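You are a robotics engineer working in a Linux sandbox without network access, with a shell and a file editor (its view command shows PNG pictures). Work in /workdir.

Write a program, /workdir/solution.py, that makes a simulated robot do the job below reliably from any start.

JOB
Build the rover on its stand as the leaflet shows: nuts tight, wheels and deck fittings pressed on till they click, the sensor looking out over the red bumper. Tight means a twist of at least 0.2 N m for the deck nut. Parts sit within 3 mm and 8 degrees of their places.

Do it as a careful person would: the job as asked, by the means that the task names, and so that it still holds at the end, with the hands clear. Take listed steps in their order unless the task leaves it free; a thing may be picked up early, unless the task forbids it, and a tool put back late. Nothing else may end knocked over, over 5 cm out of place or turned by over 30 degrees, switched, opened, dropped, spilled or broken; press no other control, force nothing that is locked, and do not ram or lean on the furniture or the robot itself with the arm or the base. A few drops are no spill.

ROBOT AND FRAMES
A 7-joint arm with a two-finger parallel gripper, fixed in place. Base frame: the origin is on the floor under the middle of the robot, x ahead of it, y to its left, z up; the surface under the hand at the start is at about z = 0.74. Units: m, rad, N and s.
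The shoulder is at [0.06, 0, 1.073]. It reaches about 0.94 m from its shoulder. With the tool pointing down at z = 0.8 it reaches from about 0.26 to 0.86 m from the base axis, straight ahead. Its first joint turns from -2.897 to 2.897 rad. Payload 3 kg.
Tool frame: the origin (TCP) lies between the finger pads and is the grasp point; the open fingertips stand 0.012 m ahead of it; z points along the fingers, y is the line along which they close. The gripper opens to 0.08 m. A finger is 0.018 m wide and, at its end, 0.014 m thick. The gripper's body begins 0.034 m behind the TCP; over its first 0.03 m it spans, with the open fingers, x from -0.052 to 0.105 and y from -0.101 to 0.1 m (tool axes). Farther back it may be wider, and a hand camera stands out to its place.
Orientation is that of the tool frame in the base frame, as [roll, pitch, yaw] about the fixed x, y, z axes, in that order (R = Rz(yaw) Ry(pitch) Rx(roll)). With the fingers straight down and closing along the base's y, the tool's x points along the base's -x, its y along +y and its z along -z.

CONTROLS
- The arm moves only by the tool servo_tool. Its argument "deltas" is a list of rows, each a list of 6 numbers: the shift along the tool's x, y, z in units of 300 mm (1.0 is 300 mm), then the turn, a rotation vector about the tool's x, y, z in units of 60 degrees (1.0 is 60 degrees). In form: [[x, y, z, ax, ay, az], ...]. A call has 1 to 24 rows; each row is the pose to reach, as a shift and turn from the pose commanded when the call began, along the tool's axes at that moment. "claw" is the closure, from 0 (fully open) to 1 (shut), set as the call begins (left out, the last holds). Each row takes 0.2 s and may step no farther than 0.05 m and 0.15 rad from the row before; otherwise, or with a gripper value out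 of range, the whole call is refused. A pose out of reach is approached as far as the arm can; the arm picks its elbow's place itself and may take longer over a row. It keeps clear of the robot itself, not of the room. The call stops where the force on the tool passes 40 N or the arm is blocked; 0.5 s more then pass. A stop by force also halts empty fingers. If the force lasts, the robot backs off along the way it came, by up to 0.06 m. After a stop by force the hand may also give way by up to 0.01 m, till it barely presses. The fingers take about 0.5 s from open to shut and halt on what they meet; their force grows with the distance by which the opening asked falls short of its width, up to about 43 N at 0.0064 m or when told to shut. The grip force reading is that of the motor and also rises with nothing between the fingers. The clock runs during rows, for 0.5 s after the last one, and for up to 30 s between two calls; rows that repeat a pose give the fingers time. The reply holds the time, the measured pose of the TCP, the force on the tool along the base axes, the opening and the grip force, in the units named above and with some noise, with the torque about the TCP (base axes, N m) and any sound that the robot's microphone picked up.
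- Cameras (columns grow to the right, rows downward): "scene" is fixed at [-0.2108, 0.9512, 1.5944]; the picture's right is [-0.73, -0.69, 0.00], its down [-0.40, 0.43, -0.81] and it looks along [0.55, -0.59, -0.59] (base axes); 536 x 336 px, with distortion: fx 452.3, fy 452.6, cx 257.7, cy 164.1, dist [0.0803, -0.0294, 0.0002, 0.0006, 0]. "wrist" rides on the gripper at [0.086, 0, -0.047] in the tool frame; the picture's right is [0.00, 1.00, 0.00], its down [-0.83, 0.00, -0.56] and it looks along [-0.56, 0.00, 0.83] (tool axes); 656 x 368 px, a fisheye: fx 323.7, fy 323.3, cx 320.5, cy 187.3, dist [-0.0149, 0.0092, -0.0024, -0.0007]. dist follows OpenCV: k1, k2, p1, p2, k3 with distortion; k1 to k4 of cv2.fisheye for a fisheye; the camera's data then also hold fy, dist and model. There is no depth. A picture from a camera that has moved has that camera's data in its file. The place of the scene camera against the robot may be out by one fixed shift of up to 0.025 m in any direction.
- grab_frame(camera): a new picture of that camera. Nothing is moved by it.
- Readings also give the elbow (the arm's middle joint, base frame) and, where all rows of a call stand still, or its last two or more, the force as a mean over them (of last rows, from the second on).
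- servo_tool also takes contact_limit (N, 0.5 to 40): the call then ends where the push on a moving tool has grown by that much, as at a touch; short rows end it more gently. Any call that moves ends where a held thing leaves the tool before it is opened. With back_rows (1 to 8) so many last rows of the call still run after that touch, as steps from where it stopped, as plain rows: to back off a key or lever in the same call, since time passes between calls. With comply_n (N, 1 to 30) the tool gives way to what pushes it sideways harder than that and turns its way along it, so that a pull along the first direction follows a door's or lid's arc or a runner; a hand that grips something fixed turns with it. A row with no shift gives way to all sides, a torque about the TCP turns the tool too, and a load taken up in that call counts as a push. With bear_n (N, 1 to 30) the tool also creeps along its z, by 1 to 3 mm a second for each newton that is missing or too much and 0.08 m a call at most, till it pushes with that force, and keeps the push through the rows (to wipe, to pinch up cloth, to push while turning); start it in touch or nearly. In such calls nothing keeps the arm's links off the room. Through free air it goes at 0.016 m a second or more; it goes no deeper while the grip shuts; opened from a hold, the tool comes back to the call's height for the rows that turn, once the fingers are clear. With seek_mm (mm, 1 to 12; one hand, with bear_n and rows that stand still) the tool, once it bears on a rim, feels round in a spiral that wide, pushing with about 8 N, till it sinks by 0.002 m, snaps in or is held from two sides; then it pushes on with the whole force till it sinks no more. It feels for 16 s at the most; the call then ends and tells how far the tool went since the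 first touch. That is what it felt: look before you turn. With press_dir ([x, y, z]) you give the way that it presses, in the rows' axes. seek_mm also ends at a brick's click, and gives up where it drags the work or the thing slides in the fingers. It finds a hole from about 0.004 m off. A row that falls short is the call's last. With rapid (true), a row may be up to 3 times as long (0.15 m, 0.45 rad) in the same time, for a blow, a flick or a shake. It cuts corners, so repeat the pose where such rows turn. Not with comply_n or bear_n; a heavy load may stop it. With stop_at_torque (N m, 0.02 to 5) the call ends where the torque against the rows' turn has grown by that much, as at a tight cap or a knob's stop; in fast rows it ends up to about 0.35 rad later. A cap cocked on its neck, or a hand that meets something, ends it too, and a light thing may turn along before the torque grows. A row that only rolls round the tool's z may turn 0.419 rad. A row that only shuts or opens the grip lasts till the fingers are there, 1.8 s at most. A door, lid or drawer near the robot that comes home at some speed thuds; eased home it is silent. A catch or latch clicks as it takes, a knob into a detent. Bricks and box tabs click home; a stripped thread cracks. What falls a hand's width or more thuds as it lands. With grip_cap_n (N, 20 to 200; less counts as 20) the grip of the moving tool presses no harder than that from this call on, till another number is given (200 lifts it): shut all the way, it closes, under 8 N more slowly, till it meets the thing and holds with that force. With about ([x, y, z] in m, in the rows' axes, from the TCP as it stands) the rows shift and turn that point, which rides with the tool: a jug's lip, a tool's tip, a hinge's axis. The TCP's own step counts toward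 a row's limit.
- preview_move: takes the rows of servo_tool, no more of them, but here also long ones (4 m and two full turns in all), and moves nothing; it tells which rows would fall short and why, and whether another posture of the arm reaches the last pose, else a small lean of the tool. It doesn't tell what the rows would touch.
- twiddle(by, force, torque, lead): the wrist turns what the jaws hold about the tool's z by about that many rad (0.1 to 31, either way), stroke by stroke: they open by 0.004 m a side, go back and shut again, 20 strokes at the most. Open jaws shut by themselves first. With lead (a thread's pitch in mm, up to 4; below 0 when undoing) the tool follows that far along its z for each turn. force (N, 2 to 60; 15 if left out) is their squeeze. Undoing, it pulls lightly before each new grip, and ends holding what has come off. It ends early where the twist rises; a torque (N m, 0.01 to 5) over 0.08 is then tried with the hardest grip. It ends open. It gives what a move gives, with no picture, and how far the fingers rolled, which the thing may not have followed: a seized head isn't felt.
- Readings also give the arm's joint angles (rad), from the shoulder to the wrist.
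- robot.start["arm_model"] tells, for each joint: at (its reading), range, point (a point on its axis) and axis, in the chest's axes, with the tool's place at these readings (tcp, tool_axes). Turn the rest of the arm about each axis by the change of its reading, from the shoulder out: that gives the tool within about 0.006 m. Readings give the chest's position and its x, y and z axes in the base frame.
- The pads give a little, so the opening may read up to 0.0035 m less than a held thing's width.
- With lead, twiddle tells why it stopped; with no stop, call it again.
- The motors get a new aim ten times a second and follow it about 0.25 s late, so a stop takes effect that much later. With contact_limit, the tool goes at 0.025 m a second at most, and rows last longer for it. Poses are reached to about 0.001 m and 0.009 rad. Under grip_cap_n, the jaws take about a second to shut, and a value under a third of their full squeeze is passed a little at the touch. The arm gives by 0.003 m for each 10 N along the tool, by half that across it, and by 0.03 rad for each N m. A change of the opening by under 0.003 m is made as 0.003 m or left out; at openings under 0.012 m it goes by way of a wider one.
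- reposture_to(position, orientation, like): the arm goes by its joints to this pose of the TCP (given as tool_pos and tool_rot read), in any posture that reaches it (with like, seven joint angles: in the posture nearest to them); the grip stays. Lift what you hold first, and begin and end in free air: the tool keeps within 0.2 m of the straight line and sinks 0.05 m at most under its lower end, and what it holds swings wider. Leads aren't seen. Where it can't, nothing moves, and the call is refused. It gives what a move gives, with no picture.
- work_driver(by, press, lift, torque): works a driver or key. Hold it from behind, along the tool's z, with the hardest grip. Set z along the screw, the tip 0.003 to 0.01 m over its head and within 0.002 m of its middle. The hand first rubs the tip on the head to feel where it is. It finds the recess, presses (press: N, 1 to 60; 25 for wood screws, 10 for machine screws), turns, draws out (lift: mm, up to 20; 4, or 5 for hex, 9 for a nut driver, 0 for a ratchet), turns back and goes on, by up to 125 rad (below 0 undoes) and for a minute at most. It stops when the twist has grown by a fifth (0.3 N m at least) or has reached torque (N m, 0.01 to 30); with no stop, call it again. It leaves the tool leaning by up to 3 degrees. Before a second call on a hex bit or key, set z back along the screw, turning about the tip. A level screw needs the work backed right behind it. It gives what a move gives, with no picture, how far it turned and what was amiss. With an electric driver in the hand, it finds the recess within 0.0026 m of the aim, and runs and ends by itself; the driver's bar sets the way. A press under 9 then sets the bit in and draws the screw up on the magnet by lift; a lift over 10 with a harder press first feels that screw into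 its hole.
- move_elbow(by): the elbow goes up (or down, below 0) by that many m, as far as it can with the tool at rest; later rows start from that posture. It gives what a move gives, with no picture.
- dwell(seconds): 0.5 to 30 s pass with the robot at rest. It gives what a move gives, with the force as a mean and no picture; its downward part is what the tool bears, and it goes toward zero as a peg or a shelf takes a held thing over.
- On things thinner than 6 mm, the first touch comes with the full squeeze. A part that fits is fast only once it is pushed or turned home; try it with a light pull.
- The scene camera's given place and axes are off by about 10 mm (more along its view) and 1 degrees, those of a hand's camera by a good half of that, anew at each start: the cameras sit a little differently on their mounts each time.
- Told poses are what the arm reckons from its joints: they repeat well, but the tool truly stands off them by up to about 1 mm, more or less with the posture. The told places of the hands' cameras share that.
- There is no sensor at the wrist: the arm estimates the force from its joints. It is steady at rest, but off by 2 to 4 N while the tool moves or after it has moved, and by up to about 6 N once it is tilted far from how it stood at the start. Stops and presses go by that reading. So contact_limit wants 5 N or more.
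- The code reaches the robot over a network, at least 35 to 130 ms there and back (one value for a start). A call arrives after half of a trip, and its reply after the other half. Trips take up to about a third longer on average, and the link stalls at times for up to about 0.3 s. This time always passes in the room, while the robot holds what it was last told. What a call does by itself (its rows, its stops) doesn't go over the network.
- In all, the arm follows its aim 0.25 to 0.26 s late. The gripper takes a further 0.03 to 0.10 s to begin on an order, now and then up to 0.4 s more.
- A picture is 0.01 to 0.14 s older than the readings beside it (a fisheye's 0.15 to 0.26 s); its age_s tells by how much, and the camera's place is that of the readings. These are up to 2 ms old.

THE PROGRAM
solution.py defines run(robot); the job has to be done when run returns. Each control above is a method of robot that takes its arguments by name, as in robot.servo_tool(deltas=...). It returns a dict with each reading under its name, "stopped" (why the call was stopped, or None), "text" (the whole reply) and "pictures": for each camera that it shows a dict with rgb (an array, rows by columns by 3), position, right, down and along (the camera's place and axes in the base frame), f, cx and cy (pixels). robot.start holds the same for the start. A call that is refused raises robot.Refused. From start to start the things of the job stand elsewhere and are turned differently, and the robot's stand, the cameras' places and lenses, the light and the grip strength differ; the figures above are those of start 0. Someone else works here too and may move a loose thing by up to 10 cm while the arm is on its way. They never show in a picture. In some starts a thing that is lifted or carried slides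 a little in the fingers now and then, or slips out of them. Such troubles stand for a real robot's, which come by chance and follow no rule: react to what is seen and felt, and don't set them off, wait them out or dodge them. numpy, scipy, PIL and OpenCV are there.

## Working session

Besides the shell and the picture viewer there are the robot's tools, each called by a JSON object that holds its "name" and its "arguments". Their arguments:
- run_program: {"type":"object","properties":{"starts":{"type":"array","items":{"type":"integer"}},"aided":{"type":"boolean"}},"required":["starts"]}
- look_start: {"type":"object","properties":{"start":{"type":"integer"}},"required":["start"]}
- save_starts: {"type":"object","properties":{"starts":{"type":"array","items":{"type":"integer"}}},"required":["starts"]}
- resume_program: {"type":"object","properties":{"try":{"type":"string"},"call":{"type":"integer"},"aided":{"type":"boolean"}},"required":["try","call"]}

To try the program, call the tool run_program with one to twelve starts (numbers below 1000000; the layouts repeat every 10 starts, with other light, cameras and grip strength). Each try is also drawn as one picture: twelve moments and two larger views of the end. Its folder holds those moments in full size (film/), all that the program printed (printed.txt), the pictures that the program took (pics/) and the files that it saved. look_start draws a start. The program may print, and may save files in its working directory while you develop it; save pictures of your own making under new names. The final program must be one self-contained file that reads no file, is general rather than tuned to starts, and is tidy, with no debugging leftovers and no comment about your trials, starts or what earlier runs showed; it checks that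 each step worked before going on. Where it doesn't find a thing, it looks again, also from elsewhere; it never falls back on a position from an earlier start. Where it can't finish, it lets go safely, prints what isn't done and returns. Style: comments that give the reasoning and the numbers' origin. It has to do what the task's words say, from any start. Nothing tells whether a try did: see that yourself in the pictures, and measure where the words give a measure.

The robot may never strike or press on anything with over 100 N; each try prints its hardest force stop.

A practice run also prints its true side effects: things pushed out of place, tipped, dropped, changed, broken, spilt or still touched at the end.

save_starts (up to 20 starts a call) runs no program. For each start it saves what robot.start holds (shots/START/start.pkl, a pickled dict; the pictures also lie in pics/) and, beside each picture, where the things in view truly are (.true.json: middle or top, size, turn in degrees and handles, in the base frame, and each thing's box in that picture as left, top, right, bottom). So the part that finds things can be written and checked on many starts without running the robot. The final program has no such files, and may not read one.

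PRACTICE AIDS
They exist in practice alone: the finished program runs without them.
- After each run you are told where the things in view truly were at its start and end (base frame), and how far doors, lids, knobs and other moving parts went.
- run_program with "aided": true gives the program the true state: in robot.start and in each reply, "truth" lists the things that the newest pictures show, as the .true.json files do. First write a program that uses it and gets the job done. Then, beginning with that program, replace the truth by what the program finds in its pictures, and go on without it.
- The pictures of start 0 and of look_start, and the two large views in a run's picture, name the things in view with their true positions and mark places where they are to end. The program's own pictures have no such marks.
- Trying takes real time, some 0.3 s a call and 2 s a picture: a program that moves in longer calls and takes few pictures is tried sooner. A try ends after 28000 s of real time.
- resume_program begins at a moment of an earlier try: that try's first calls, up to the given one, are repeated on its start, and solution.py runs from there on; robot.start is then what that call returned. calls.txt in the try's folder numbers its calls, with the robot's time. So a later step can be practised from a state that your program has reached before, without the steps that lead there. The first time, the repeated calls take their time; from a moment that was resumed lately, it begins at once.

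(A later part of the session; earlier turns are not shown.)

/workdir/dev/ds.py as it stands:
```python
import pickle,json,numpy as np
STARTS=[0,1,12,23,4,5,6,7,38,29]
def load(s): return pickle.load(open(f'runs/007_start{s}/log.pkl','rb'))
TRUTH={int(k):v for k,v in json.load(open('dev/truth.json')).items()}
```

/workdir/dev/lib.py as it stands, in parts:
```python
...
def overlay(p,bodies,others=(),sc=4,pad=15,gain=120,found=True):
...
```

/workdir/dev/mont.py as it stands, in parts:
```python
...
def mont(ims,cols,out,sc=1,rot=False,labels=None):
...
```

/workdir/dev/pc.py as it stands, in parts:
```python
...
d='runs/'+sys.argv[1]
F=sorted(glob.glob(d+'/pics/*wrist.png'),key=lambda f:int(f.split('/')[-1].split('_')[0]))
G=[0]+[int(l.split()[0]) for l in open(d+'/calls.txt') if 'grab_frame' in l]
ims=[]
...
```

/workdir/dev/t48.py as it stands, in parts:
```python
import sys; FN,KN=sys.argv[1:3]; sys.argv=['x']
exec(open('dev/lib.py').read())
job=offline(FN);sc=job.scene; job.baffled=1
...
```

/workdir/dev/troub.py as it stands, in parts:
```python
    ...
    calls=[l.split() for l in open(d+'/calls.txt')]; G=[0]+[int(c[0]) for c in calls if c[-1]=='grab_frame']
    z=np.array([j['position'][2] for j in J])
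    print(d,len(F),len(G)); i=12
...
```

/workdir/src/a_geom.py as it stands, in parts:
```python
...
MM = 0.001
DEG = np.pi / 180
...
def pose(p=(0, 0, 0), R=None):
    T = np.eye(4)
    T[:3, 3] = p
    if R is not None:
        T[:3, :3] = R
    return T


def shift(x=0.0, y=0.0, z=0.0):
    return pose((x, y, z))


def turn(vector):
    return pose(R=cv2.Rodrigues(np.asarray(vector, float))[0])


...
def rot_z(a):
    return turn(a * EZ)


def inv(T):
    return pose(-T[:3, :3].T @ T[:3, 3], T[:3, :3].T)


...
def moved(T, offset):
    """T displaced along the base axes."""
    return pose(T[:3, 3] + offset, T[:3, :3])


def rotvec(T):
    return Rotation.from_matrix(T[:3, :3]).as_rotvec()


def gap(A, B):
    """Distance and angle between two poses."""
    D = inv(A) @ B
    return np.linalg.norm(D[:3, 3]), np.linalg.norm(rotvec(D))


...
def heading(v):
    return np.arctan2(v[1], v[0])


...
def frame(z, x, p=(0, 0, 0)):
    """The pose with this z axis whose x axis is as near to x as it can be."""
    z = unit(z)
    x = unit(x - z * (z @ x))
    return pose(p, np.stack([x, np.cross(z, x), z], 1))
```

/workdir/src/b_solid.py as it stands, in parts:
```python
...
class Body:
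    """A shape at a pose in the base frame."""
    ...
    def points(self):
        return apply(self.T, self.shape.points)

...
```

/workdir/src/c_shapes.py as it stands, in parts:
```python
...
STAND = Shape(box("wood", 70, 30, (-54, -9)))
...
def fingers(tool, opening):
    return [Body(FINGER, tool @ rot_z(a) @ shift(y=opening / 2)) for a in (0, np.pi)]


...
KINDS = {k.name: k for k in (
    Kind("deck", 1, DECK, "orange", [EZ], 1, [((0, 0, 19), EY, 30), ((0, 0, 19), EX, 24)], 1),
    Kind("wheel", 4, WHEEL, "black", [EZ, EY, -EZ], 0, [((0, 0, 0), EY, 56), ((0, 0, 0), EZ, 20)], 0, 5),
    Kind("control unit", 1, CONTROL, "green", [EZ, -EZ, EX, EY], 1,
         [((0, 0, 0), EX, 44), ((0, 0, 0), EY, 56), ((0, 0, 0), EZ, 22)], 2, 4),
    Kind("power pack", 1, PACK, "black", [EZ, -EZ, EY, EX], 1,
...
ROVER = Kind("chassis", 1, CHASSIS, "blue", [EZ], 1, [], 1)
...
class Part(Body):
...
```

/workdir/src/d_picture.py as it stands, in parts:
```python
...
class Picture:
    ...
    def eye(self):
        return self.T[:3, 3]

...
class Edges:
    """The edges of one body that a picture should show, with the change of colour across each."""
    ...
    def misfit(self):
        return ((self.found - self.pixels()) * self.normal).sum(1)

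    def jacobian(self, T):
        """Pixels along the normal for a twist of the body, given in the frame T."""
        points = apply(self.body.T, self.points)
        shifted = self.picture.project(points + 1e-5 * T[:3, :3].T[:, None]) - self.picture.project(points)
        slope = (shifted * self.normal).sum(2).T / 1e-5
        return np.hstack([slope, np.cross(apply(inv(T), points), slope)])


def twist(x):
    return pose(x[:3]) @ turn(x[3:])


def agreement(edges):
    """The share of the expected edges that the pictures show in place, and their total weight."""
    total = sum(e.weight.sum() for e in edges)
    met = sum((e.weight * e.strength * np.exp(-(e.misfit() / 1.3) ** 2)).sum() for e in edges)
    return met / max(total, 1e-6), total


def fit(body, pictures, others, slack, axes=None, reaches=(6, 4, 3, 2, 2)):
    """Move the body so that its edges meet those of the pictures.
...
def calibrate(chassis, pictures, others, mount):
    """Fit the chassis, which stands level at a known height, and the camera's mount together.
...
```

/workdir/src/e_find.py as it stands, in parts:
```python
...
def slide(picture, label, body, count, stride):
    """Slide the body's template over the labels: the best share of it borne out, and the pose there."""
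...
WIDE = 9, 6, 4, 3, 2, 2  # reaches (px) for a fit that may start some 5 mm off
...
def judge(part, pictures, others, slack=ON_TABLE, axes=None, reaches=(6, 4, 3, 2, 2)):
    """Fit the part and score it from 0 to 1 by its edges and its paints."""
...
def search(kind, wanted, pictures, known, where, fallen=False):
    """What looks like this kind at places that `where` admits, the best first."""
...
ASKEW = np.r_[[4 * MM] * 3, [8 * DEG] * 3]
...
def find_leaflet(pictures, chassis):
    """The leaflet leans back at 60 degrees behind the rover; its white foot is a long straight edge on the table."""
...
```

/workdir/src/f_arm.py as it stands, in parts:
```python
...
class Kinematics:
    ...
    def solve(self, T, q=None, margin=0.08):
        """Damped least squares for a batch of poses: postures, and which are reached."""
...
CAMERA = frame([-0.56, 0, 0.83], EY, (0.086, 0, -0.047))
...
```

```bash
cd /workdir && cat src/g_plan.py
```

```text
# ---------------------------------------------------------------------------
# Planning how to take a part and where to put it
# ---------------------------------------------------------------------------
GAP = 2 * MM      # the least that the hand keeps from any thing
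LOW = 1.6 * MM    # ... and from the table, whose height is better known
HOVER = 0.065     # from this far behind a grasp the camera sees the part in the middle of its picture
RELEASE = 5 * MM  # the fingers let go by opening this much wider than the part
TILTS = range(-60, 61, 5)
SHALLOW = (0, 0), (6 * MM, 0), (0, 5 * MM), (0, 9 * MM)  # in a tight place the fingers stop short, backward or upward


class Seat:
    """Where a part belongs: its pose on the chassis, the way it goes on, and how far that is from the first touch."""

    def __init__(self, name, T, entry, way=-EZ):
        self.kind, self.T, self.entry, self.way = KINDS[name], T, entry * MM, way
        self.clicks = name in ("wheel", "control unit", "beacon", "sensor")
        self.loose = 7 * MM if name == "nut" else 0  # a nut slides on only as far as its thread
        self.part = None
        self.tries = 0


def seats():
    """The leaflet's steps 2 to 10, in its order."""
    def at(x, y, z, R=np.eye(4)):
        return shift(x * MM, y * MM, z * MM) @ R

    # Each motor's shaft points outward, its yellow end toward the nearer end of the chassis.
    motors = [at(39 * sx, 40 * sy, 11, frame(-sx * sy * EZ, -sx * EX)) for sx, sy in CORNERS]
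    return [
        [Seat("power pack", at(0, 0, 9.5), 6)],
        [Seat("motor", T, 6) for T in motors],
        [Seat("spacer", at(52 * s, 0, 11), 40) for s in (1, -1)],
        [Seat("deck", at(0, 0, 22), 18)],
        [Seat("nut", at(52 * s, 0, 33), 14) for s in (1, -1)],
        [Seat("wheel", at(58.5 * sx, 65.4 * sy, 11, frame(sy * EY, EX)), 10, -sy * EY) for sx, sy in CORNERS],
        [Seat("control unit", at(0, 0, 37), 16)],
        [Seat("beacon", at(95, 38 * s, 26), 8) for s in (1, -1)],
        [Seat("sensor", at(95, 0, 26), 9)]]


class Grasp:
    def __init__(self, hold, width, cost, rest):
        self.hold, self.width, self.cost = hold, width, cost  # hold: the tool's pose in the part's frame
        self.rest = rest  # how the part is to lie when it is set down
        self.least = width  # the width once the part has squared up to the pads
        self.opening = self.exit = None


def grasps(kind, T, tilts, rest=None, skews=(0,)):
    """Ways to hold a part that lies at T, tilted about the closing axis by each of these degrees.

    With a rest, they also serve to set it down that way up; without, to fit it.  A skewed
    grasp closes so many degrees off the part's own axes; that will do to pull it out of a corner."""
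    found, rests = [], None if rest is None else rest @ kind.alike
    for (rank, (point, axis, least)), skew in itertools.product(enumerate(kind.grips), skews):
        axes = ring(24) if not kind.fold and not axis[2] else np.array([axis, -axis])
        for y in axes @ (rot_z(skew * DEG) @ T)[:3, :3].T:
            if abs(y[2]) > (0.05 if skew else 0.55):
                continue
            upright, width = frame(-EZ + y * y[2], np.cross(EZ, y), apply(T, point)), least
            if skew:
                # Gripped near its diagonal, the part would square up the other way round.
                breadth = np.ptp(kind.shape.points @ np.cross(T[2, :3], rot_z(-skew * DEG)[:3, :3] @ y @ T[:3, :3]))
                if abs(skew) * DEG > 0.75 * np.arctan2(breadth, least):
                    continue
                p = apply(inv(upright) @ T, kind.shape.points)
                across = p[np.abs(p[:, 0]) < 0.012, 1]
                upright, width = upright @ shift(y=(across.min() + across.max()) / 2), np.ptp(across)
            for tilt, (back, up) in itertools.product(tilts, [(0, 0)] if rest is None else SHALLOW):
                tool = moved(upright @ rot_y(tilt * DEG) @ shift(z=-back), up * EZ)
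                rise = max(LOW - Room.height(tool, width + 0.016), kind.rise if rest is None else 0)
                hold, more, steep, down = inv(T) @ moved(tool, rise * EZ), 0, abs(tilt) * DEG, None
                if rest is not None:
                    down = rests[(rests[:, 2, :3] @ hold[:3, 2]).argmin()]
                    more = max(LOW - Room.height(down @ hold, width + 0.01), 0)
                    hold, steep = moved(hold, more * down[2, :3]), max(steep, lean(down @ hold))
                # The pads reach 12 mm past the TCP, so it may stand off the grip's point by nearly that.
                off = rise + back + up
                if max(off, more) < 11.5 * MM and off + more < 18 * MM and steep < 61 * DEG and width < OPEN - 7 * MM:
                    cost = rank + (off + more) / (8 * MM) + 3 * steep + 6 * abs(y[2]) + 3 * bool(skew) + abs(skew) / 20
                    found.append(Grasp(hold, width, cost, down))
                    found[-1].least = min(least, width)
    return found


class Planner:
    """Plans for one part, among the bodies that are there besides it.

    A bold plan may swing the elbow far out and come at the part from close by."""

    def __init__(self, arm, part, bodies, leaflet, chassis, targets, spots, bold):
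        self.arm, self.kind, self.failed, self.chassis, self.spots = arm, part.kind, part.failed, chassis, spots
        self.place = part.middle
        self.hover, self.swivel = (0.4 * HOVER, 1.5) if bold else (HOVER, 0.8)
        self.goals = [(seat, chassis @ seat.T @ S) for seat in targets for S in part.kind.alike]
        self.seatings = {}
        self.room = Room(bodies, leaflet)

    def strain(self, tools):
        """The arm's strain at each of these poses or at the hover behind it."""
        tools = np.reshape(tools, (-1, 4, 4))
        strain = self.arm.strain(tools, self.room, self.swivel)
        good = strain < np.inf
        hovers = tools[good] @ shift(z=-self.hover)
        strain[good] = np.maximum(strain[good], self.arm.strain(hovers, self.room, self.swivel))
        return strain

    def entry(self, tool, opening):
        """The clearance of the hand as it comes down its own axis to the pose."""
        clear = FAR
        for back in (0, 0.012, 0.03, HOVER):
            clear = min(clear, self.room.clearance(tool @ shift(z=-back), opening))
            if clear < 0.5 * GAP:
                break
        return clear

    def exit(self, T, grasp):
        """The steps by which to lift the held part out; None if it is hemmed in."""
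        tool = T @ grasp.hold
        back = -tool[:3, 2]
        snug = min(self.room.load_clearance(Body(self.kind.shape, T)), 1.5 * MM) - 0.5 * MM

        def free(step, hand=GAP, load=snug):
            return self.room.clearance(moved(tool, step), grasp.width) > hand and \
                self.room.load_clearance(Body(self.kind.shape, moved(T, step))) > load

        # From under the rover a part first has to come out sideways.
        ways = [(0 * EZ, EZ), (0 * EZ, back)] + [(d * out, EZ) for d in (0.015, 0.04, 0.07)
                                                 for out in (*self.outward(T), unit(back * [1, 1, 0]))]
        for aside, way in ways:
            path = [3 * MM * EZ + aside * k for k in (0.5, 1)]
            path += [path[-1] + d * way for d in (0.008, 0.018, 0.03, 0.045, HOVER)]
            if all(map(free, path)) and self.arm.strain([moved(tool, path[-1])], self.room, self.swivel)[0] < np.inf:
                roomy = way is EZ and all(free(step, 3 * GAP, 3 * GAP) for step in path[-3:])
                return path[:-2] if roomy else path  # in the open, the way across takes over from 33 mm up
        return None

    def outward(self, T):
        """The directions that lead a part at T away from the chassis."""
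        x, y = (np.sign(apply(inv(self.chassis), T[:3, 3])[i]) * self.chassis[:3, i] for i in (0, 1))
        return x, y, unit(x + y)

    def can_take(self, T, grasp):
        """Whether the hand gets in and out.  Settles how wide it opens and which way it leaves."""
        tool = T @ grasp.hold
        if Room([Body(self.kind.shape, T)], None).clearance(tool, grasp.width + 4 * MM) < 1.2 * MM:
            return False
        for spare, least in ((16, 2 * GAP), (11, 1.5 * GAP), (7, GAP)):
            grasp.opening = min(grasp.width + spare * MM, OPEN)
            if self.entry(tool, grasp.opening) >= least:
                grasp.exit = self.exit(T, grasp)
                return grasp.exit is not None
        return False

    def takes(self, T, options):
        """Those of the grasps that can be made, the plain and roomy ones first.

        The dearer a check, the later it comes: each stage can only add to the cost of a grasp."""
        queue = sorted((g.cost + 4 * sum(gap(T @ g.hold, tool)[1] < 0.3 for tool in self.failed), i, 0)
                       for i, g in enumerate(options))
        while queue:
            if queue[0][2] == 0:
                batch = [heapq.heappop(queue) for _ in range(min(len(queue), 100))]
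                fresh = [(cost, i) for cost, i, stage in batch if stage == 0]
                strains = self.strain([T @ options[i].hold for _, i in fresh])
                reached = [(cost + strain, i, 1) for (cost, i), strain in zip(fresh, strains) if strain < np.inf]
                for item in [b for b in batch if b[2]] + reached:
                    heapq.heappush(queue, item)
                continue
            cost, i, stage = heapq.heappop(queue)
            grasp = options[i]
            if stage == 1:
                room = self.room.clearance(T @ grasp.hold, grasp.width + 7 * MM)
                if room >= GAP:
                    heapq.heappush(queue, (cost + 3 * max(1 - room / 0.01, 0), i, 2))
            elif self.can_take(T, grasp):
                grasp.cost = cost
                yield grasp

    def shifts(self, T, rest):
        """The grasps with which the part can be taken and set down in this rest."""
        yield from self.takes(T, grasps(self.kind, T, TILTS, rest))
        if (rest @ self.kind.alike)[:, 2, :3].dot(T[2, :3]).max() > 0.98 and (self.kind.fold or abs(T[2, 2]) < 0.5):
            yield from self.takes(T, grasps(self.kind, T, TILTS, rest, (-40, -20, 20, 40)))

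    def effort(self, T):
        """The cost of the easiest way to get the part out at all."""
        rest = max(self.kind.rests, key=lambda R: (R @ self.kind.alike)[:, 2, :3].dot(T[2, :3]).max())
        return next((g.cost for g in self.shifts(T, rest)), np.inf)

    def seating(self, grasp):
        """The best seat for a part held so, and the tool's pose there; None if the hand can't get to any.

        Parts are fitted with the tool pointing down, except that a wheel may be held at a slant."""
        hold = grasp.hold if self.kind.fold else rot_z(-heading(grasp.hold[:, 1])) @ grasp.hold
        key = tuple(np.round(np.r_[hold[:3, 3] / MM, hold[:3, 1:3].ravel() * 10]) + 0.0)
        if key not in self.seatings:
            limit = (50 if self.kind.name == "wheel" else 3) * DEG
            goals = [(seat, T @ hold) for seat, T in self.goals if lean(T @ hold) < limit]
            costs = self.strain([tool for _, tool in goals]) + \
                [4 * lean(tool) + 8 * np.linalg.norm(tool[:2, 3] - self.place[:2]) for _, tool in goals]
            best = np.inf, None
            for cost, i in sorted(zip(costs, itertools.count())):
                seat, tool = goals[i]
                if cost < best[0]:
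                    start = moved(tool, -self.chassis[:3, :3] @ seat.way * (seat.entry + 0.012))
                    clear = min(self.entry(tool, grasp.width + RELEASE), self.entry(start, grasp.width))
                    cost += 3 * max(1 - clear / 0.006, 0)
                    if clear > 0.5 * GAP and cost < best[0]:
                        best = cost, goals[i]
            self.seatings[key] = best[1]
        return self.seatings[key]

    def direct(self, T):
        """A grasp with which the part goes straight to a seat: (grasp, seat, the tool's pose there), or None."""
        wheel = self.kind.name == "wheel"
        if not self.turns_needed(T):
            options = grasps(self.kind, T, (0, 10, -10, 20, -20, 32, -32, 45, -45) if wheel else (0,))
            for grasp in itertools.islice(self.takes(T, options), 30):
                if self.seating(grasp):
                    return (grasp, *self.seating(grasp))
        return None

    def turns_needed(self, T):
        """How many quarter turns lie between a part at T and the nearest of its seats."""
        nearest = max(T[2, :3] @ goal[2, :3] for _, goal in self.goals)
        if self.kind.name == "wheel":  # lying with its cap up, it is taken and fitted at a slant
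            return int(T[2, 2] < -0.7)
        return int(round(np.arccos(np.clip(nearest, -1, 1)) / (np.pi / 2)))

    def puts(self, start, grasp):
        """Poses in which the part, taken so from the start, can be set down at a free spot; the short ways first."""
        poses = [shift(*spot) @ rot_z(yaw) @ grasp.rest for spot in self.spots for yaw in np.arange(0, 360, 30) * DEG]
        tools = [T @ grasp.hold for T in poses]
        costs = self.strain(tools) + np.arange(len(tools)) // 12 * 0.3
        for i in np.argsort(costs + [0.5 * gap(start, T)[1] for T in poses]):
            if costs[i] < 3 and self.entry(tools[i], grasp.width + 2 * RELEASE) > 3 * GAP and \
                    self.room.load_clearance(Body(self.kind.shape, poses[i])) > 0.015:
                yield poses[i]

    def staged(self, T, must_turn=False):
        """A grasp and a pose on the table that bring the part nearer to being fitted: (grasp, pose), or None.

        That is a quarter turn toward its seat or, failing that, a move to where such a turn or the fitting works."""
        needed, tried = self.turns_needed(T), set()
        for rest in sorted(self.kind.rests, key=self.turns_needed):
            turns = self.turns_needed(rest)
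            if turns > needed - must_turn:
                break
            for grasp in itertools.islice(self.shifts(T, rest), 6 if must_turn else 16):
                for put in itertools.islice(self.puts(T, grasp), 12 if must_turn else None):
                    key = tuple(np.round(put[:3, 2 * (not self.kind.fold):].ravel(), 2) + 0.0)
                    if key not in tried and (self.direct(put) or 0 < turns < needed or
                                             (turns and not must_turn and self.staged(put, True))):
                        return grasp, put
                    tried.add(key)
        return None


def free_spots(part, bodies, chassis, table):
    """Roomy places to set the part down: between things that lie on the table, in easy reach, off the rover."""
    grid = np.stack(np.meshgrid(np.arange(-0.3, 0.3, 0.015), np.arange(-0.6, 0.6, 0.015), 0), -1).reshape(-1, 3)
    grid = grid[(np.abs(grid[:, 0] - 0.01) > 0.16) | (np.abs(grid[:, 1]) > 0.15)]
    points = apply(chassis, grid)
    points[:, 2] = TABLE_Z + 0.01
    reach = np.hypot(points[:, 0], points[:, 1])
    inside = np.array([cv2.pointPolygonTest(table, (float(x), float(y)), True) for x, y, _ in points])
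    room = np.min([b.distance(points) for b in bodies], 0) - min(part.shape.radius, 0.06)
    merit = np.minimum(room, 0.07) - 0.3 * np.maximum(np.abs(reach - 0.53) - 0.13, 0) \
        + 0.3 * np.minimum(inside, 0.08) - 0.08 * np.linalg.norm(points - part.middle, axis=1)
    merit[(inside < 0.5 * part.shape.radius) | (room < 0.015) | (reach < 0.33)] = -np.inf
    spots = []
    while len(spots) < 8 and merit.max() > -np.inf:
        spots.append(points[merit.argmax(), :2])
        merit[np.linalg.norm(points[:, :2] - spots[-1], axis=1) < 0.05] = -np.inf
    return spots
```

```bash
cd /workdir && cat > dev/rp.py <<'EOF'
# replay helper for runs of the final build
exec(open('dev/lib.py').read())
class Run:
    def __init__(s,name):
        s.d='runs/'+name
        s.F=sorted(glob.glob(s.d+'/pics/*wrist.png'),key=lambda f:int(f.split('/')[-1].split('_')[0]))
        s.G=[0]+[int(l.split()[0]) for l in open(s.d+'/calls.txt') if 'grab_frame' in l]
        s.mount=np.eye(4)
        P=[s.pic(c) for c in s.G[1:11]]
        ch=search(ROVER,1,[P[0]],[],lambda p:True)[0]; s.fixed=[ch,Body(STAND,ch.T)]
        for views in (P[5:],P[5:]+P[:5]):
            s.mount,share=calibrate(ch,views,s.fixed[1:],s.mount); s.fixed[1].T=ch.T
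            for p in P[:5]: p.T=p.told@s.mount
        s.chassis=ch; s.P=P; s.leaflet=find_leaflet(P[:5],ch)
        print('mount',s.mount[:3,3]/MM,share)
    def pic(s,c,opening=0.08):
        fn=s.F[s.G.index(c)]; j=json.load(open(fn[:-4]+'.json')); j['rgb']=cv2.imread(fn)[...,::-1].copy()
        T=frame(j['along'],j['right'],j['position'])@inv(CAMERA)
        return Picture(j,s.mount,fingers(T,opening))
EOF
cat > dev/t50.py <<'EOF'
exec(open('dev/rp.py').read())
R=Run('022_start31222'); K=KINDS['motor']
P=[R.pic(c) for c in (226,228,230)]
spot=np.array([0.192,0.544,0.757])
found=search(K,1,P,R.fixed,lambda s:np.linalg.norm(s-spot)<0.05,True)
print([(p.score,p.share,p.middle,p.T[2,:3]) for p in found])
C=R.pic(232)
f2=search(K,1,[C],R.fixed,lambda s:np.linalg.norm(s-spot)<0.05,True)
print([(p.score,p.share,p.middle,p.T[2,:3]) for p in f2])
ims=[]
for part in (found[0],f2[0]):
  for pics in ([R.pic(223)],[R.pic(235)],P,[C]):
    rivals=[Part(K,part.T@fl) for fl in K.flips]; rivals=[p for p in rivals if abs(p.points[:,2].min()-part.points[:,2].min())<MM]
    for p in rivals: judge(p,pics,R.fixed,reaches=WIDE)
    print([(round(p.score,2),round(p.share,2),round(p.weight), (p.middle-part.middle)/MM) for p in rivals])
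    ims.append(overlay(pics[0],[rivals[0]]))
cv2.imwrite('v/a.png',mont(ims,4)[...,::-1])
EOF
cat dev/mont.py; OMP_NUM_THREADS=1 python3 dev/t50.py
```

```text
import sys,pickle,cv2,numpy as np
def mont(ims,cols,out,sc=1,rot=False,labels=None):
    o=[]
    for i,im in enumerate(ims):
        im=np.ascontiguousarray(im[::-1,::-1] if rot else im)
        im=cv2.resize(im,None,fx=sc,fy=sc,interpolation=cv2.INTER_CUBIC)
        if labels: cv2.putText(im,str(labels[i]),(4,16),0,0.55,(255,0,255),2)
        o.append(im)
    h=max(i.shape[0] for i in o);w=max(i.shape[1] for i in o)
    o=[cv2.copyMakeBorder(i,0,h-i.shape[0],0,w-i.shape[1],0) for i in o]
    while len(o)%cols:o.append(o[0]*0)
    cv2.imwrite(out,np.vstack([np.hstack(o[i:i+cols]) for i in range(0,len(o),cols)])[:,:,::-1])
mount [-2.278  5.045 -4.002] 0.6332104166810893
[(np.float64(0.22107227244476607), np.float64(0.46029023488772514), array([0.19 , 0.543, 0.758]), array([-0.,  1.,  0.]))]
[(np.float64(0.5723298444194425), np.float64(0.8032744125100811), array([0.19 , 0.543, 0.758]), array([-0.,  1.,  0.]))]
[(np.float64(0.24), np.float64(0.51), 134, array([ 5.029,  5.766, -0.419]))]
[(np.float64(0.26), np.float64(0.54), 137, array([ 5.036,  5.394, -0.374]))]
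[(np.float64(0.23), np.float64(0.46), 245, array([ 0.07 , -0.005, -0.088]))]
[(np.float64(0.57), np.float64(0.81), 117, array([-0.022, -0.167, -0.087]))]
[(np.float64(0.24), np.float64(0.51), 134, array([ 5.059,  5.907, -0.427]))]
[(np.float64(0.25), np.float64(0.55), 138, array([ 4.98 ,  5.518, -0.401]))]
[(np.float64(0.23), np.float64(0.46), 245, array([ 0.108,  0.18 , -0.087]))]
[(np.float64(0.57), np.float64(0.81), 117, array([ 0.013,  0.019, -0.081]))]Traceback (most recent call last):
  File "/workdir/dev/t50.py", line 17, in <module>
    cv2.imwrite('v/a.png',mont(ims,4)[...,::-1])
                          ~~~~^^^^^^^
TypeError: mont() missing 1 required positional argument: 'out'
```

```bash
cd /workdir && sed -i "s/^cv2.imwrite.*/mont(ims[:4],2,'v\/a.png')/" dev/t50.py && cat >> dev/t50.py <<'EOF'
part=Part(K,f2[0].T)
for pics in ([R.pic(223),C],P,P+[C,R.pic(223)]):
    p=Part(K,part.T); judge(p,pics,R.fixed,ASKEW,reaches=WIDE); print(p.score,p.share,(p.middle-part.middle)/MM,rotvec(inv(part.T)@p.T)/DEG)
print(R.chassis.T)
EOF
OMP_NUM_THREADS=1 python3 dev/t50.py | tail -8
```

```text
[(np.float64(0.57), np.float64(0.81), 117, array([ 0.013,  0.019, -0.081]))]
0.28097702429295107 0.46697158378427067 [ 0.177  0.175 -1.345] [-3.47  -1.015 -4.015]
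0.3632659554864792 0.5811585989460308 [ 0.485  0.999 -4.175] [-4.292 -0.33  -1.986]
0.33789341968753966 0.5783038919631558 [ 0.478  0.888 -3.547] [-2.293  0.15   0.759]
[[-0.705  0.709 -0.     0.333]
 [-0.709 -0.705  0.     0.45 ]
 [ 0.     0.     1.     0.794]
 [ 0.     0.     0.     1.   ]]
```

View /workdir/v/a.png

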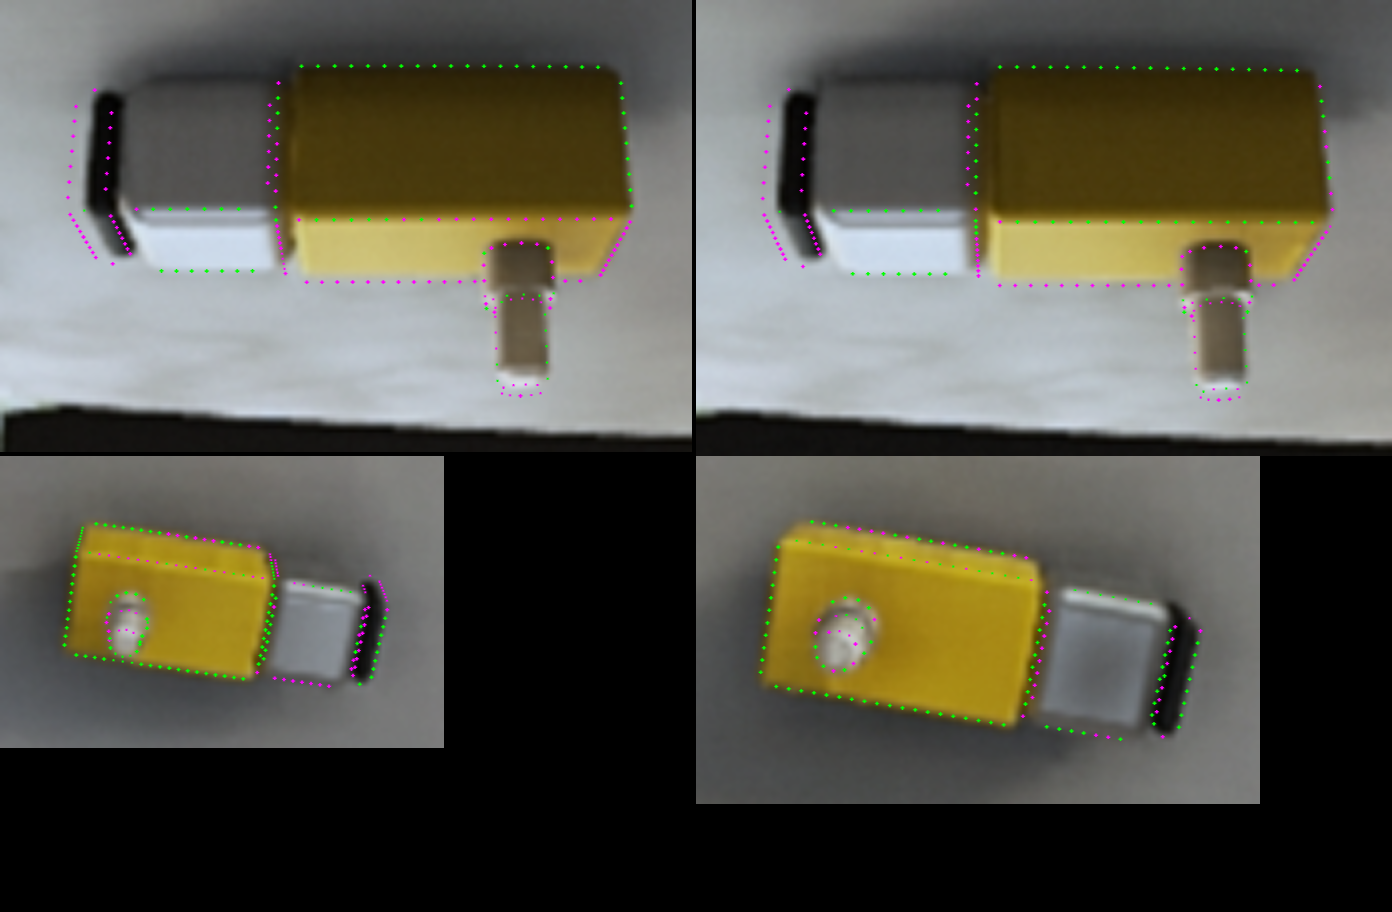

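```bash
cd /workdir && cat > dev/t51.py <<'EOF'
exec(open('dev/rp.py').read())
for name in sys.argv[1:]:
    print(name,end=' ')
    try:
        R=Run(name); print('   rot',rotvec(R.mount)/MM, R.chassis.T[:3,3], [round(agreement([e])[0],2) for p in R.P for e in [Edges(p,R.chassis,R.fixed[1:])] if len(e.points) and not e.search(2)])
    except Exception as e: print('ERR',e)
EOF
export OMP_NUM_THREADS=1; (python3 dev/t51.py $(cd runs; ls -d 021_*) > v/c1.txt &) ; python3 dev/t51.py $(cd runs; ls -d 022_*); cat v/c1.txt
```

```text
022_start31000 mount [ 0.671  0.847 -1.856] 0.9032217306553724
   rot [-3.769 -6.18   0.102] [0.455 0.179 0.794] [np.float64(0.89), np.float64(0.92), np.float64(0.89), np.float64(0.86), np.float64(0.92), np.float64(0.92), np.float64(0.86), np.float64(0.93), np.float64(0.88), np.float64(0.94)]
022_start31111 mount [-0.752  3.282 -3.729] 0.9057029850948085
   rot [-16.95    0.62    0.518] [0.619 0.096 0.795] [np.float64(0.86), np.float64(0.82), np.float64(0.91), np.float64(0.91), np.float64(0.87), np.float64(0.92), np.float64(0.91), np.float64(0.89), np.float64(0.89), np.float64(0.94)]
022_start31222 mount [-2.278  5.045 -4.002] 0.6332104166810893
   rot [-18.875  -2.451  -3.164] [0.333 0.45  0.794] [np.float64(0.81), np.float64(0.79), np.float64(0.76), np.float64(0.88), np.float64(0.8), np.float64(0.37), np.float64(0.31), np.float64(0.88), np.float64(0.67), np.float64(0.51)]
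022_start31333 mount [ 5.75  -0.763 -6.9  ] 0.8818020334477829
   rot [-2.226 -0.173 -2.342] [0.406 0.52  0.795] [np.float64(0.84), np.float64(0.88), np.float64(0.85), np.float64(0.89), np.float64(0.89), np.float64(0.92), np.float64(0.85), np.float64(0.89), np.float64(0.88), np.float64(0.91)]
022_start31444 mount [ 1.116 -3.895 -1.078] 0.8946394376756102
   rot [-4.207 -0.165 -2.047] [0.406 0.448 0.794] [np.float64(0.87), np.float64(0.9), np.float64(0.86), np.float64(0.89), np.float64(0.9), np.float64(0.93), np.float64(0.89), np.float64(0.9), np.float64(0.85), np.float64(0.93)]
022_start31555 mount [ 2.496  2.308 -9.219] 0.8589758811836805
   rot [-5.861  2.946 -2.065] [0.335 0.52  0.794] [np.float64(0.81), np.float64(0.85), np.float64(0.76), np.float64(0.84), np.float64(0.85), np.float64(0.9), np.float64(0.85), np.float64(0.86), np.float64(0.84), np.float64(0.91)]
022_start31666 mount [  1.537   0.811 -12.033] 0.8837494901788395
   rot [ 2.125  2.789 -1.   ] [0.406 0.449 0.794] [np.float64(0.83), np.float64(0.84), np.float64(0.86), np.float64(0.85), np.float64(0.89), np.float64(0.91), np.float64(0.91), np.float64(0.88), np.float64(0.9), np.float64(0.89)]
022_start31777 mount [-0.857  1.871 -9.137] 0.8997480555918926
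   rot [-11.591   6.379   3.25 ] [0.477 0.521 0.794] [np.float64(0.85), np.float64(0.88), np.float64(0.83), np.float64(0.89), np.float64(0.9), np.float64(0.93), np.float64(0.9), np.float64(0.91), np.float64(0.88), np.float64(0.91)]
022_start31888 mount [ 9.463  2.058 -6.137] 0.6450379981272861
   rot [-19.804  -2.162  -2.744] [0.406 0.518 0.795] [np.float64(0.84), np.float64(0.83), np.float64(0.83), np.float64(0.88), np.float64(0.89), np.float64(0.51), np.float64(0.86), np.float64(0.86), np.float64(0.24), np.float64(0.33)]
022_start31999 mount [ 0.985 -4.013 -8.48 ] 0.8952418360711651
   rot [ -0.662 -14.116   9.762] [0.477 0.449 0.794] [np.float64(0.79), np.float64(0.9), np.float64(0.87), np.float64(0.9), np.float64(0.86), np.float64(0.94), np.float64(0.89), np.float64(0.9), np.float64(0.88), np.float64(0.94)]
022_start32121 mount [ 2.881 -1.413  6.115] 0.8403131949148583
   rot [-17.264   1.441  -1.412] [0.618 0.095 0.795] [np.float64(0.82), np.float64(0.82), np.float64(0.86), np.float64(0.84), np.float64(0.81), np.float64(0.89), np.float64(0.82), np.float64(0.85), np.float64(0.78), np.float64(0.87)]
022_start32343 mount [-1.779 -0.962  0.728] 0.9114361016184408
   rot [-8.257  1.852 -7.156] [0.406 0.52  0.794] [np.float64(0.88), np.float64(0.9), np.float64(0.87), np.float64(0.91), np.float64(0.89), np.float64(0.93), np.float64(0.91), np.float64(0.9), np.float64(0.91), np.float64(0.94)]
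021_start2040 mount [-4.332 -2.382 -9.746] 0.8900361044157055
   rot [ 0.092  3.766 -2.749] [0.455 0.179 0.795] [np.float64(0.86), np.float64(0.91), np.float64(0.85), np.float64(0.87), np.float64(0.91), np.float64(0.94), np.float64(0.84), np.float64(0.9), np.float64(0.87), np.float64(0.93)]
021_start2151 mount [-8.416  1.214  4.548] 0.885257887629084
   rot [-0.422 15.44   3.726] [0.619 0.097 0.794] [np.float64(0.84), np.float64(0.84), np.float64(0.91), np.float64(0.88), np.float64(0.89), np.float64(0.93), np.float64(0.88), np.float64(0.88), np.float64(0.87), np.float64(0.91)]
021_start2262 mount [-0.411 -5.059 -3.66 ] 0.8956445655062116
   rot [7.105 3.632 5.922] [0.336 0.449 0.794] [np.float64(0.83), np.float64(0.88), np.float64(0.83), np.float64(0.9), np.float64(0.86), np.float64(0.94), np.float64(0.88), np.float64(0.89), np.float64(0.88), np.float64(0.93)]
021_start2373 mount [-7.018  1.728  9.815] 0.8664456103776774
   rot [4.385 4.992 5.22 ] [0.406 0.519 0.795] [np.float64(0.8), np.float64(0.83), np.float64(0.81), np.float64(0.87), np.float64(0.89), np.float64(0.92), np.float64(0.86), np.float64(0.85), np.float64(0.86), np.float64(0.91)]
021_start2484 mount [-1.522 -2.253  1.772] 0.8735444177193399
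   rot [-7.591 -7.661 -1.864] [0.407 0.449 0.795] [np.float64(0.88), np.float64(0.9), np.float64(0.8), np.float64(0.88), np.float64(0.88), np.float64(0.92), np.float64(0.86), np.float64(0.87), np.float64(0.8), np.float64(0.92)]
021_start2595 mount [0.102 2.949 8.423] 0.8918947638491029
   rot [-7.656 -2.096  4.327] [0.337 0.52  0.795] [np.float64(0.84), np.float64(0.89), np.float64(0.84), np.float64(0.87), np.float64(0.92), np.float64(0.91), np.float64(0.88), np.float64(0.9), np.float64(0.87), np.float64(0.92)]
021_start2606 mount [  6.616  -5.455 -16.705] 0.8926712514020034
   rot [ 3.82  -3.968 10.447] [0.407 0.449 0.794] [np.float64(0.85), np.float64(0.84), np.float64(0.87), np.float64(0.89), np.float64(0.91), np.float64(0.93), np.float64(0.89), np.float64(0.88), np.float64(0.88), np.float64(0.92)]
021_start2717 mount [ 2.435 -6.129 -1.774] 0.8827481939307432
   rot [-1.479  7.401  0.995] [0.478 0.518 0.795] [np.float64(0.82), np.float64(0.84), np.float64(0.83), np.float64(0.9), np.float64(0.89), np.float64(0.93), np.float64(0.88), np.float64(0.89), np.float64(0.86), np.float64(0.89)]
021_start2828 mount [-1.243  2.457 -4.295] 0.8943935694035704
   rot [-6.769  2.121  5.649] [0.407 0.52  0.794] [np.float64(0.89), np.float64(0.86), np.float64(0.85), np.float64(0.91), np.float64(0.9), np.float64(0.93), np.float64(0.9), np.float64(0.9), np.float64(0.87), np.float64(0.9)]
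021_start2939 mount [4.837 2.146 3.88 ] 0.8902220654861911
   rot [ 4.652  5.917 -2.032] [0.476 0.451 0.794] [np.float64(0.82), np.float64(0.86), np.float64(0.85), np.float64(0.89), np.float64(0.88), np.float64(0.93), np.float64(0.87), np.float64(0.92), np.float64(0.86), np.float64(0.92)]
```

{"name": "save_starts", "arguments": {"starts": [31222,31888]}}

```text
shots/31222: start.pkl, pics/000_scene.true.json, pics/000_wrist.true.json
shots/31888: start.pkl, pics/000_scene.true.json, pics/000_wrist.true.json
```

```bash
cd /workdir && cat > dev/t52.py <<'EOF'
exec(open('dev/rp.py').read())
import time,os
exec(open('dev/cal2.py').read())
names=sorted(os.path.basename(d) for d in glob.glob('runs/02[12]_start*'))
scale=float(sys.argv[1]); which=sys.argv[2]; rng=np.random.default_rng(int(sys.argv[3]) if len(sys.argv)>3 else 0)
if not os.path.exists('v/cal.pkl'):
    D={}
    for n in names:
        R=Run(n); P=R.P
        for p in P: p.T=p.told.copy()
        ch=search(ROVER,1,[P[0]],[],lambda p:True)[0]
        m,sh=calibrate2(ch,P); print(n,m[:3,3]/MM,rotvec(m)/MM,sh); D[n]=(m,ch.T,sh)
    pickle.dump(D,open('v/cal.pkl','wb'))
D=pickle.load(open('v/cal.pkl','rb'))
bad=0
for n in names:
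    R=Run.__new__(Run); R.d='runs/'+n
    R.F=sorted(glob.glob(R.d+'/pics/*wrist.png'),key=lambda f:int(f.split('/')[-1].split('_')[0]))
    R.G=[0]+[int(l.split()[0]) for l in open(R.d+'/calls.txt') if 'grab_frame' in l]; R.mount=D[n][0]
    P=[R.pic(c) for c in R.G[1:11]]
    E=twist(rng.normal(size=6)*np.r_[4.5*MM,4.5*MM,8*MM,0.01,0.008,0.006]*scale)
    for p in P: p.told=p.T@inv(E); p.T=p.told.copy()
    found=search(ROVER,1,[P[0]],[],lambda p:True)
    if not found: print(n,'NOT FOUND'); bad+=1; continue
    ch=found[0]; sc=ch.score; t=time.process_time()
    if which=='old':
        m=np.eye(4); st=Body(STAND,ch.T)
        for views in (P[5:],P[5:]+P[:5]):
            m,sh=calibrate(ch,views,[st],m); st.T=ch.T
            for p in P[:5]: p.T=p.told@m
    else: m,sh=calibrate2(ch,P)
    err=gap(ch.T,D[n][1])[0]/MM; ok=sh>D[n][2]-0.03 and err<0.7; bad+=not ok
    print(n,'score %.2f share %.2f err %.2f t %.1f'%(sc,sh,err,time.process_time()-t),'' if ok else 'BAD', E[:3,3]/MM,rotvec(E)/MM,flush=True)
print('bad',bad,'of',len(names))
EOF
cat > dev/cal2.py <<'EOF'
def sighting(chassis, picture):
    """The chassis' edges where this one picture shows them."""
    seen = Part(ROVER, chassis.T)
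    for count, stride in ((20, 1.2), (32, 0.4)):
        seen.T = slide(picture, picture.labels, seen, count, stride)[1]
    share, _ = fit(seen, [picture], [], np.r_[[10 * MM] * 3, [1.5 * DEG] * 3], reaches=(9, 9, 6, 6, 4, 3, 2, 2))
    edges = Edges(picture, seen, [])
    if len(edges.points):
        edges.search(2)
        edges.body, edges.weight = chassis, edges.weight * share ** 4
    return edges

def calibrate2(chassis, pictures):
    slack = np.r_[[8 * MM] * 3, [1 * DEG] * 3,
                  1, 1, 0.15 * MM, 1e-5, 1e-5, 1,
                  np.tile([0.15 * MM] * 3 + [0.03 * DEG] * 3, len(pictures))]
    x = np.zeros(len(slack))
    home = shift(*chassis.T[:2, 3], ROVER.rests[0][2, 3]) @ rot_z(heading(chassis.T[:, 0]))
    edges = [(j, e) for j, p in enumerate(pictures) if len((e := sighting(chassis, p)).points)]
    for k, reach in enumerate((100, 20, 6, 5, 3, 2, 2)):
        if k > 2:
            edges = [(j, e) for j, p in enumerate(pictures) if len((e := Edges(p, chassis, [Body(STAND, chassis.T)])).points)]
            for _, e in edges:
                e.search(reach)
        for _ in range(3):
            H = np.diag(1 / slack ** 2)
            g = -H @ x
            for j, e in edges:
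                r, camera = e.misfit(), -e.jacobian(e.picture.T)
                J = np.hstack([camera, e.jacobian(pose(chassis.T[:3, 3])), camera])
                k = np.r_[0:12, 12 + 6 * j:18 + 6 * j]
                w = e.weight * e.strength / (1 + (r / (0.3 * reach)) ** 2) ** 2
                H[np.ix_(k, k)] += J.T @ (w[:, None] * J)
                g[k] += J.T @ (w * r)
            x = x + np.linalg.solve(H, g)
            chassis.T = moved(home @ turn(x[9:12]), x[6:9])
            for picture, d in zip(pictures, x[12:].reshape(-1, 6)):
                picture.T = picture.told @ twist(x[:6]) @ twist(d)
    return twist(x[:6]), agreement([e for _, e in edges])[0]
EOF
export OMP_NUM_THREADS=1; time python3 dev/t52.py 1 new | grep -v ' mount '
```

```text
mount [-4.332 -2.382 -9.746] 0.8900361044157055
021_start2040 [-4.332 -2.382 -9.746] [ 0.092  3.765 -2.749] 0.8900423198891857
mount [-8.416  1.214  4.548] 0.885257887629084
021_start2151 [-8.416  1.215  4.548] [-0.421 15.441  3.725] 0.8852178649930423
mount [-0.411 -5.059 -3.66 ] 0.8956445655062116
021_start2262 [-0.411 -5.06  -3.661] [7.104 3.632 5.922] 0.8956367864036677
mount [-7.018  1.728  9.815] 0.8664456103776774
021_start2373 [-7.016  1.728  9.815] [4.387 4.985 5.221] 0.8665267274422315
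mount [-1.522 -2.253  1.772] 0.8735444177193399
021_start2484 [-1.522 -2.253  1.772] [-7.592 -7.662 -1.865] 0.873649593529688
mount [0.102 2.949 8.423] 0.8918947638491029
021_start2595 [0.102 2.949 8.423] [-7.657 -2.095  4.328] 0.8918615248094232
mount [  6.616  -5.455 -16.705] 0.8926712514020034
021_start2606 [  6.615  -5.456 -16.704] [ 3.817 -3.965 10.44 ] 0.8926654009220387
mount [ 2.435 -6.129 -1.774] 0.8827481939307432
021_start2717 [ 2.435 -6.128 -1.774] [-1.477  7.399  0.994] 0.8827436023612892
mount [-1.243  2.457 -4.295] 0.8943935694035704
021_start2828 [-1.244  2.457 -4.295] [-6.768  2.121  5.651] 0.8943932241936142
mount [4.837 2.146 3.88 ] 0.8902220654861911
021_start2939 [4.837 2.146 3.88 ] [ 4.653  5.918 -2.032] 0.8902134548877693
mount [ 0.671  0.847 -1.856] 0.9032217306553724
022_start31000 [ 0.671  0.847 -1.856] [-3.77  -6.179  0.102] 0.903191415174971
mount [-0.752  3.282 -3.729] 0.9057029850948085
022_start31111 [-0.751  3.282 -3.729] [-16.95    0.618   0.518] 0.9057016222037557
mount [-2.278  5.045 -4.002] 0.6332104166810893
022_start31222 [-3.212  8.195 -3.676] [-14.444  -6.031   0.397] 0.8807259768404112
mount [ 5.75  -0.763 -6.9  ] 0.8818020334477829
022_start31333 [ 5.749 -0.763 -6.899] [-2.226 -0.171 -2.34 ] 0.8818092374663266
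mount [ 1.116 -3.895 -1.078] 0.8946394376756102
022_start31444 [ 1.115 -3.895 -1.078] [-4.208 -0.165 -2.047] 0.894629376371217
mount [ 2.496  2.308 -9.219] 0.8589758811836805
022_start31555 [ 2.496  2.306 -9.218] [-5.867  2.948 -2.065] 0.8589703007766621
mount [  1.537   0.811 -12.033] 0.8837494901788395
022_start31666 [  1.538   0.811 -12.033] [ 2.124  2.788 -0.999] 0.883762169892948
mount [-0.857  1.871 -9.137] 0.8997480555918926
022_start31777 [-0.857  1.871 -9.138] [-11.592   6.38    3.252] 0.8996416217419803
mount [ 9.463  2.058 -6.137] 0.6450379981272861
022_start31888 [ 9.72   4.495 -5.517] [-17.112   1.367  -4.327] 0.8779442497422855
mount [ 0.985 -4.013 -8.48 ] 0.8952418360711651
022_start31999 [ 0.985 -4.013 -8.48 ] [ -0.663 -14.118   9.763] 0.8952360636105511
mount [ 2.881 -1.413  6.115] 0.8403131949148583
022_start32121 [ 2.881 -1.414  6.115] [-17.268   1.441  -1.41 ] 0.8403327309160649
mount [-1.779 -0.962  0.728] 0.9114361016184408
022_start32343 [-1.779 -0.961  0.727] [-8.254  1.852 -7.156] 0.9114266386231982
021_start2040 score 0.55 share 0.89 err 0.00 t 3.5  [ 0.566 -0.594  5.123] [ 1.049 -4.285  2.17 ]
021_start2151 score 0.41 share 0.89 err 0.00 t 3.5  [ 5.868  4.262 -5.63 ] [-12.654  -4.986   0.248]
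021_start2262 score 0.33 share 0.90 err 0.00 t 3.3  [-10.463  -0.985  -9.967] [-7.323 -4.354 -1.898]
021_start2373 score 0.67 share 0.87 err 0.00 t 3.3  [ 1.852  4.691 -1.028] [13.665 -5.322  2.109]
021_start2484 score 0.44 share 0.87 err 0.00 t 3.2  [ 4.066  0.423 -5.948] [-9.217 -3.662  1.321]
021_start2595 score 0.72 share 0.89 err 0.00 t 3.1  [-4.543 -0.941 -1.274] [5.408 1.717 2.132]
021_start2606 score 0.43 share 0.89 err 0.01 t 3.1  [-2.942 -0.583  6.272] [ 14.934 -10.073   9.084]
021_start2717 score 0.65 share 0.88 err 0.00 t 3.2  [6.056 3.516 2.116] [-3.139 11.664 11.762]
021_start2828 score 0.73 share 0.89 err 0.00 t 3.2  [8.107 5.918 2.859] [-12.083  -0.036   3.939]
021_start2939 score 0.64 share 0.89 err 0.00 t 3.2  [-5.798  1.778  3.439] [ 6.96  -9.473 -3.97 ]
022_start31000 score 0.35 share 0.90 err 0.01 t 3.0  [-1.964 -5.264 13.915] [-4.959  2.632 -1.551]
022_start31111 score 0.73 share 0.91 err 0.00 t 3.0  [7.126 5.942 5.067] [-22.035   0.416   4.102]
022_start31222 score 0.31 share 0.88 err 0.01 t 3.1  [ 4.518 -2.781 14.576] [-13.204  -5.292   5.61 ]
022_start31333 score 0.66 share 0.88 err 0.00 t 3.5  [0.221 9.011 1.508] [-6.332 -3.021 -6.547]
022_start31444 score 0.54 share 0.89 err 0.00 t 3.2  [-5.75   2.837  4.649] [12.946 -6.037 10.135]
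022_start31555 score 0.49 share 0.86 err 0.00 t 3.4  [-1.293  7.085 -3.462] [-7.355  1.998  6.189]
022_start31666 score 0.15 share 0.75 err 0.04 t 3.3 BAD [  0.725  -2.635 -10.73 ] [-14.015   4.021   5.938]
022_start31777 score 0.57 share 0.90 err 0.01 t 3.4  [-0.739 -4.835  6.984] [-12.804  -5.705   3.726]
022_start31888 score 0.57 share 0.88 err 0.00 t 3.3  [-10.126   1.739  -4.653] [ 1.093 -0.606  1.213]
022_start31999 score 0.26 share 0.90 err 0.01 t 3.7  [ 3.124 -3.413 11.368] [7.261 6.75  6.989]
022_start32121 score 0.62 share 0.84 err 0.00 t 3.2  [3.544 3.798 0.605] [-14.268  -1.08   -4.617]
022_start32343 score 0.54 share 0.91 err 0.00 t 3.3  [-6.402  1.163 -4.548] [-10.298  -8.344   1.611]
bad 1 of 22
real	4m33.313s
user	4m32.323s
sys	0m1.259s
```

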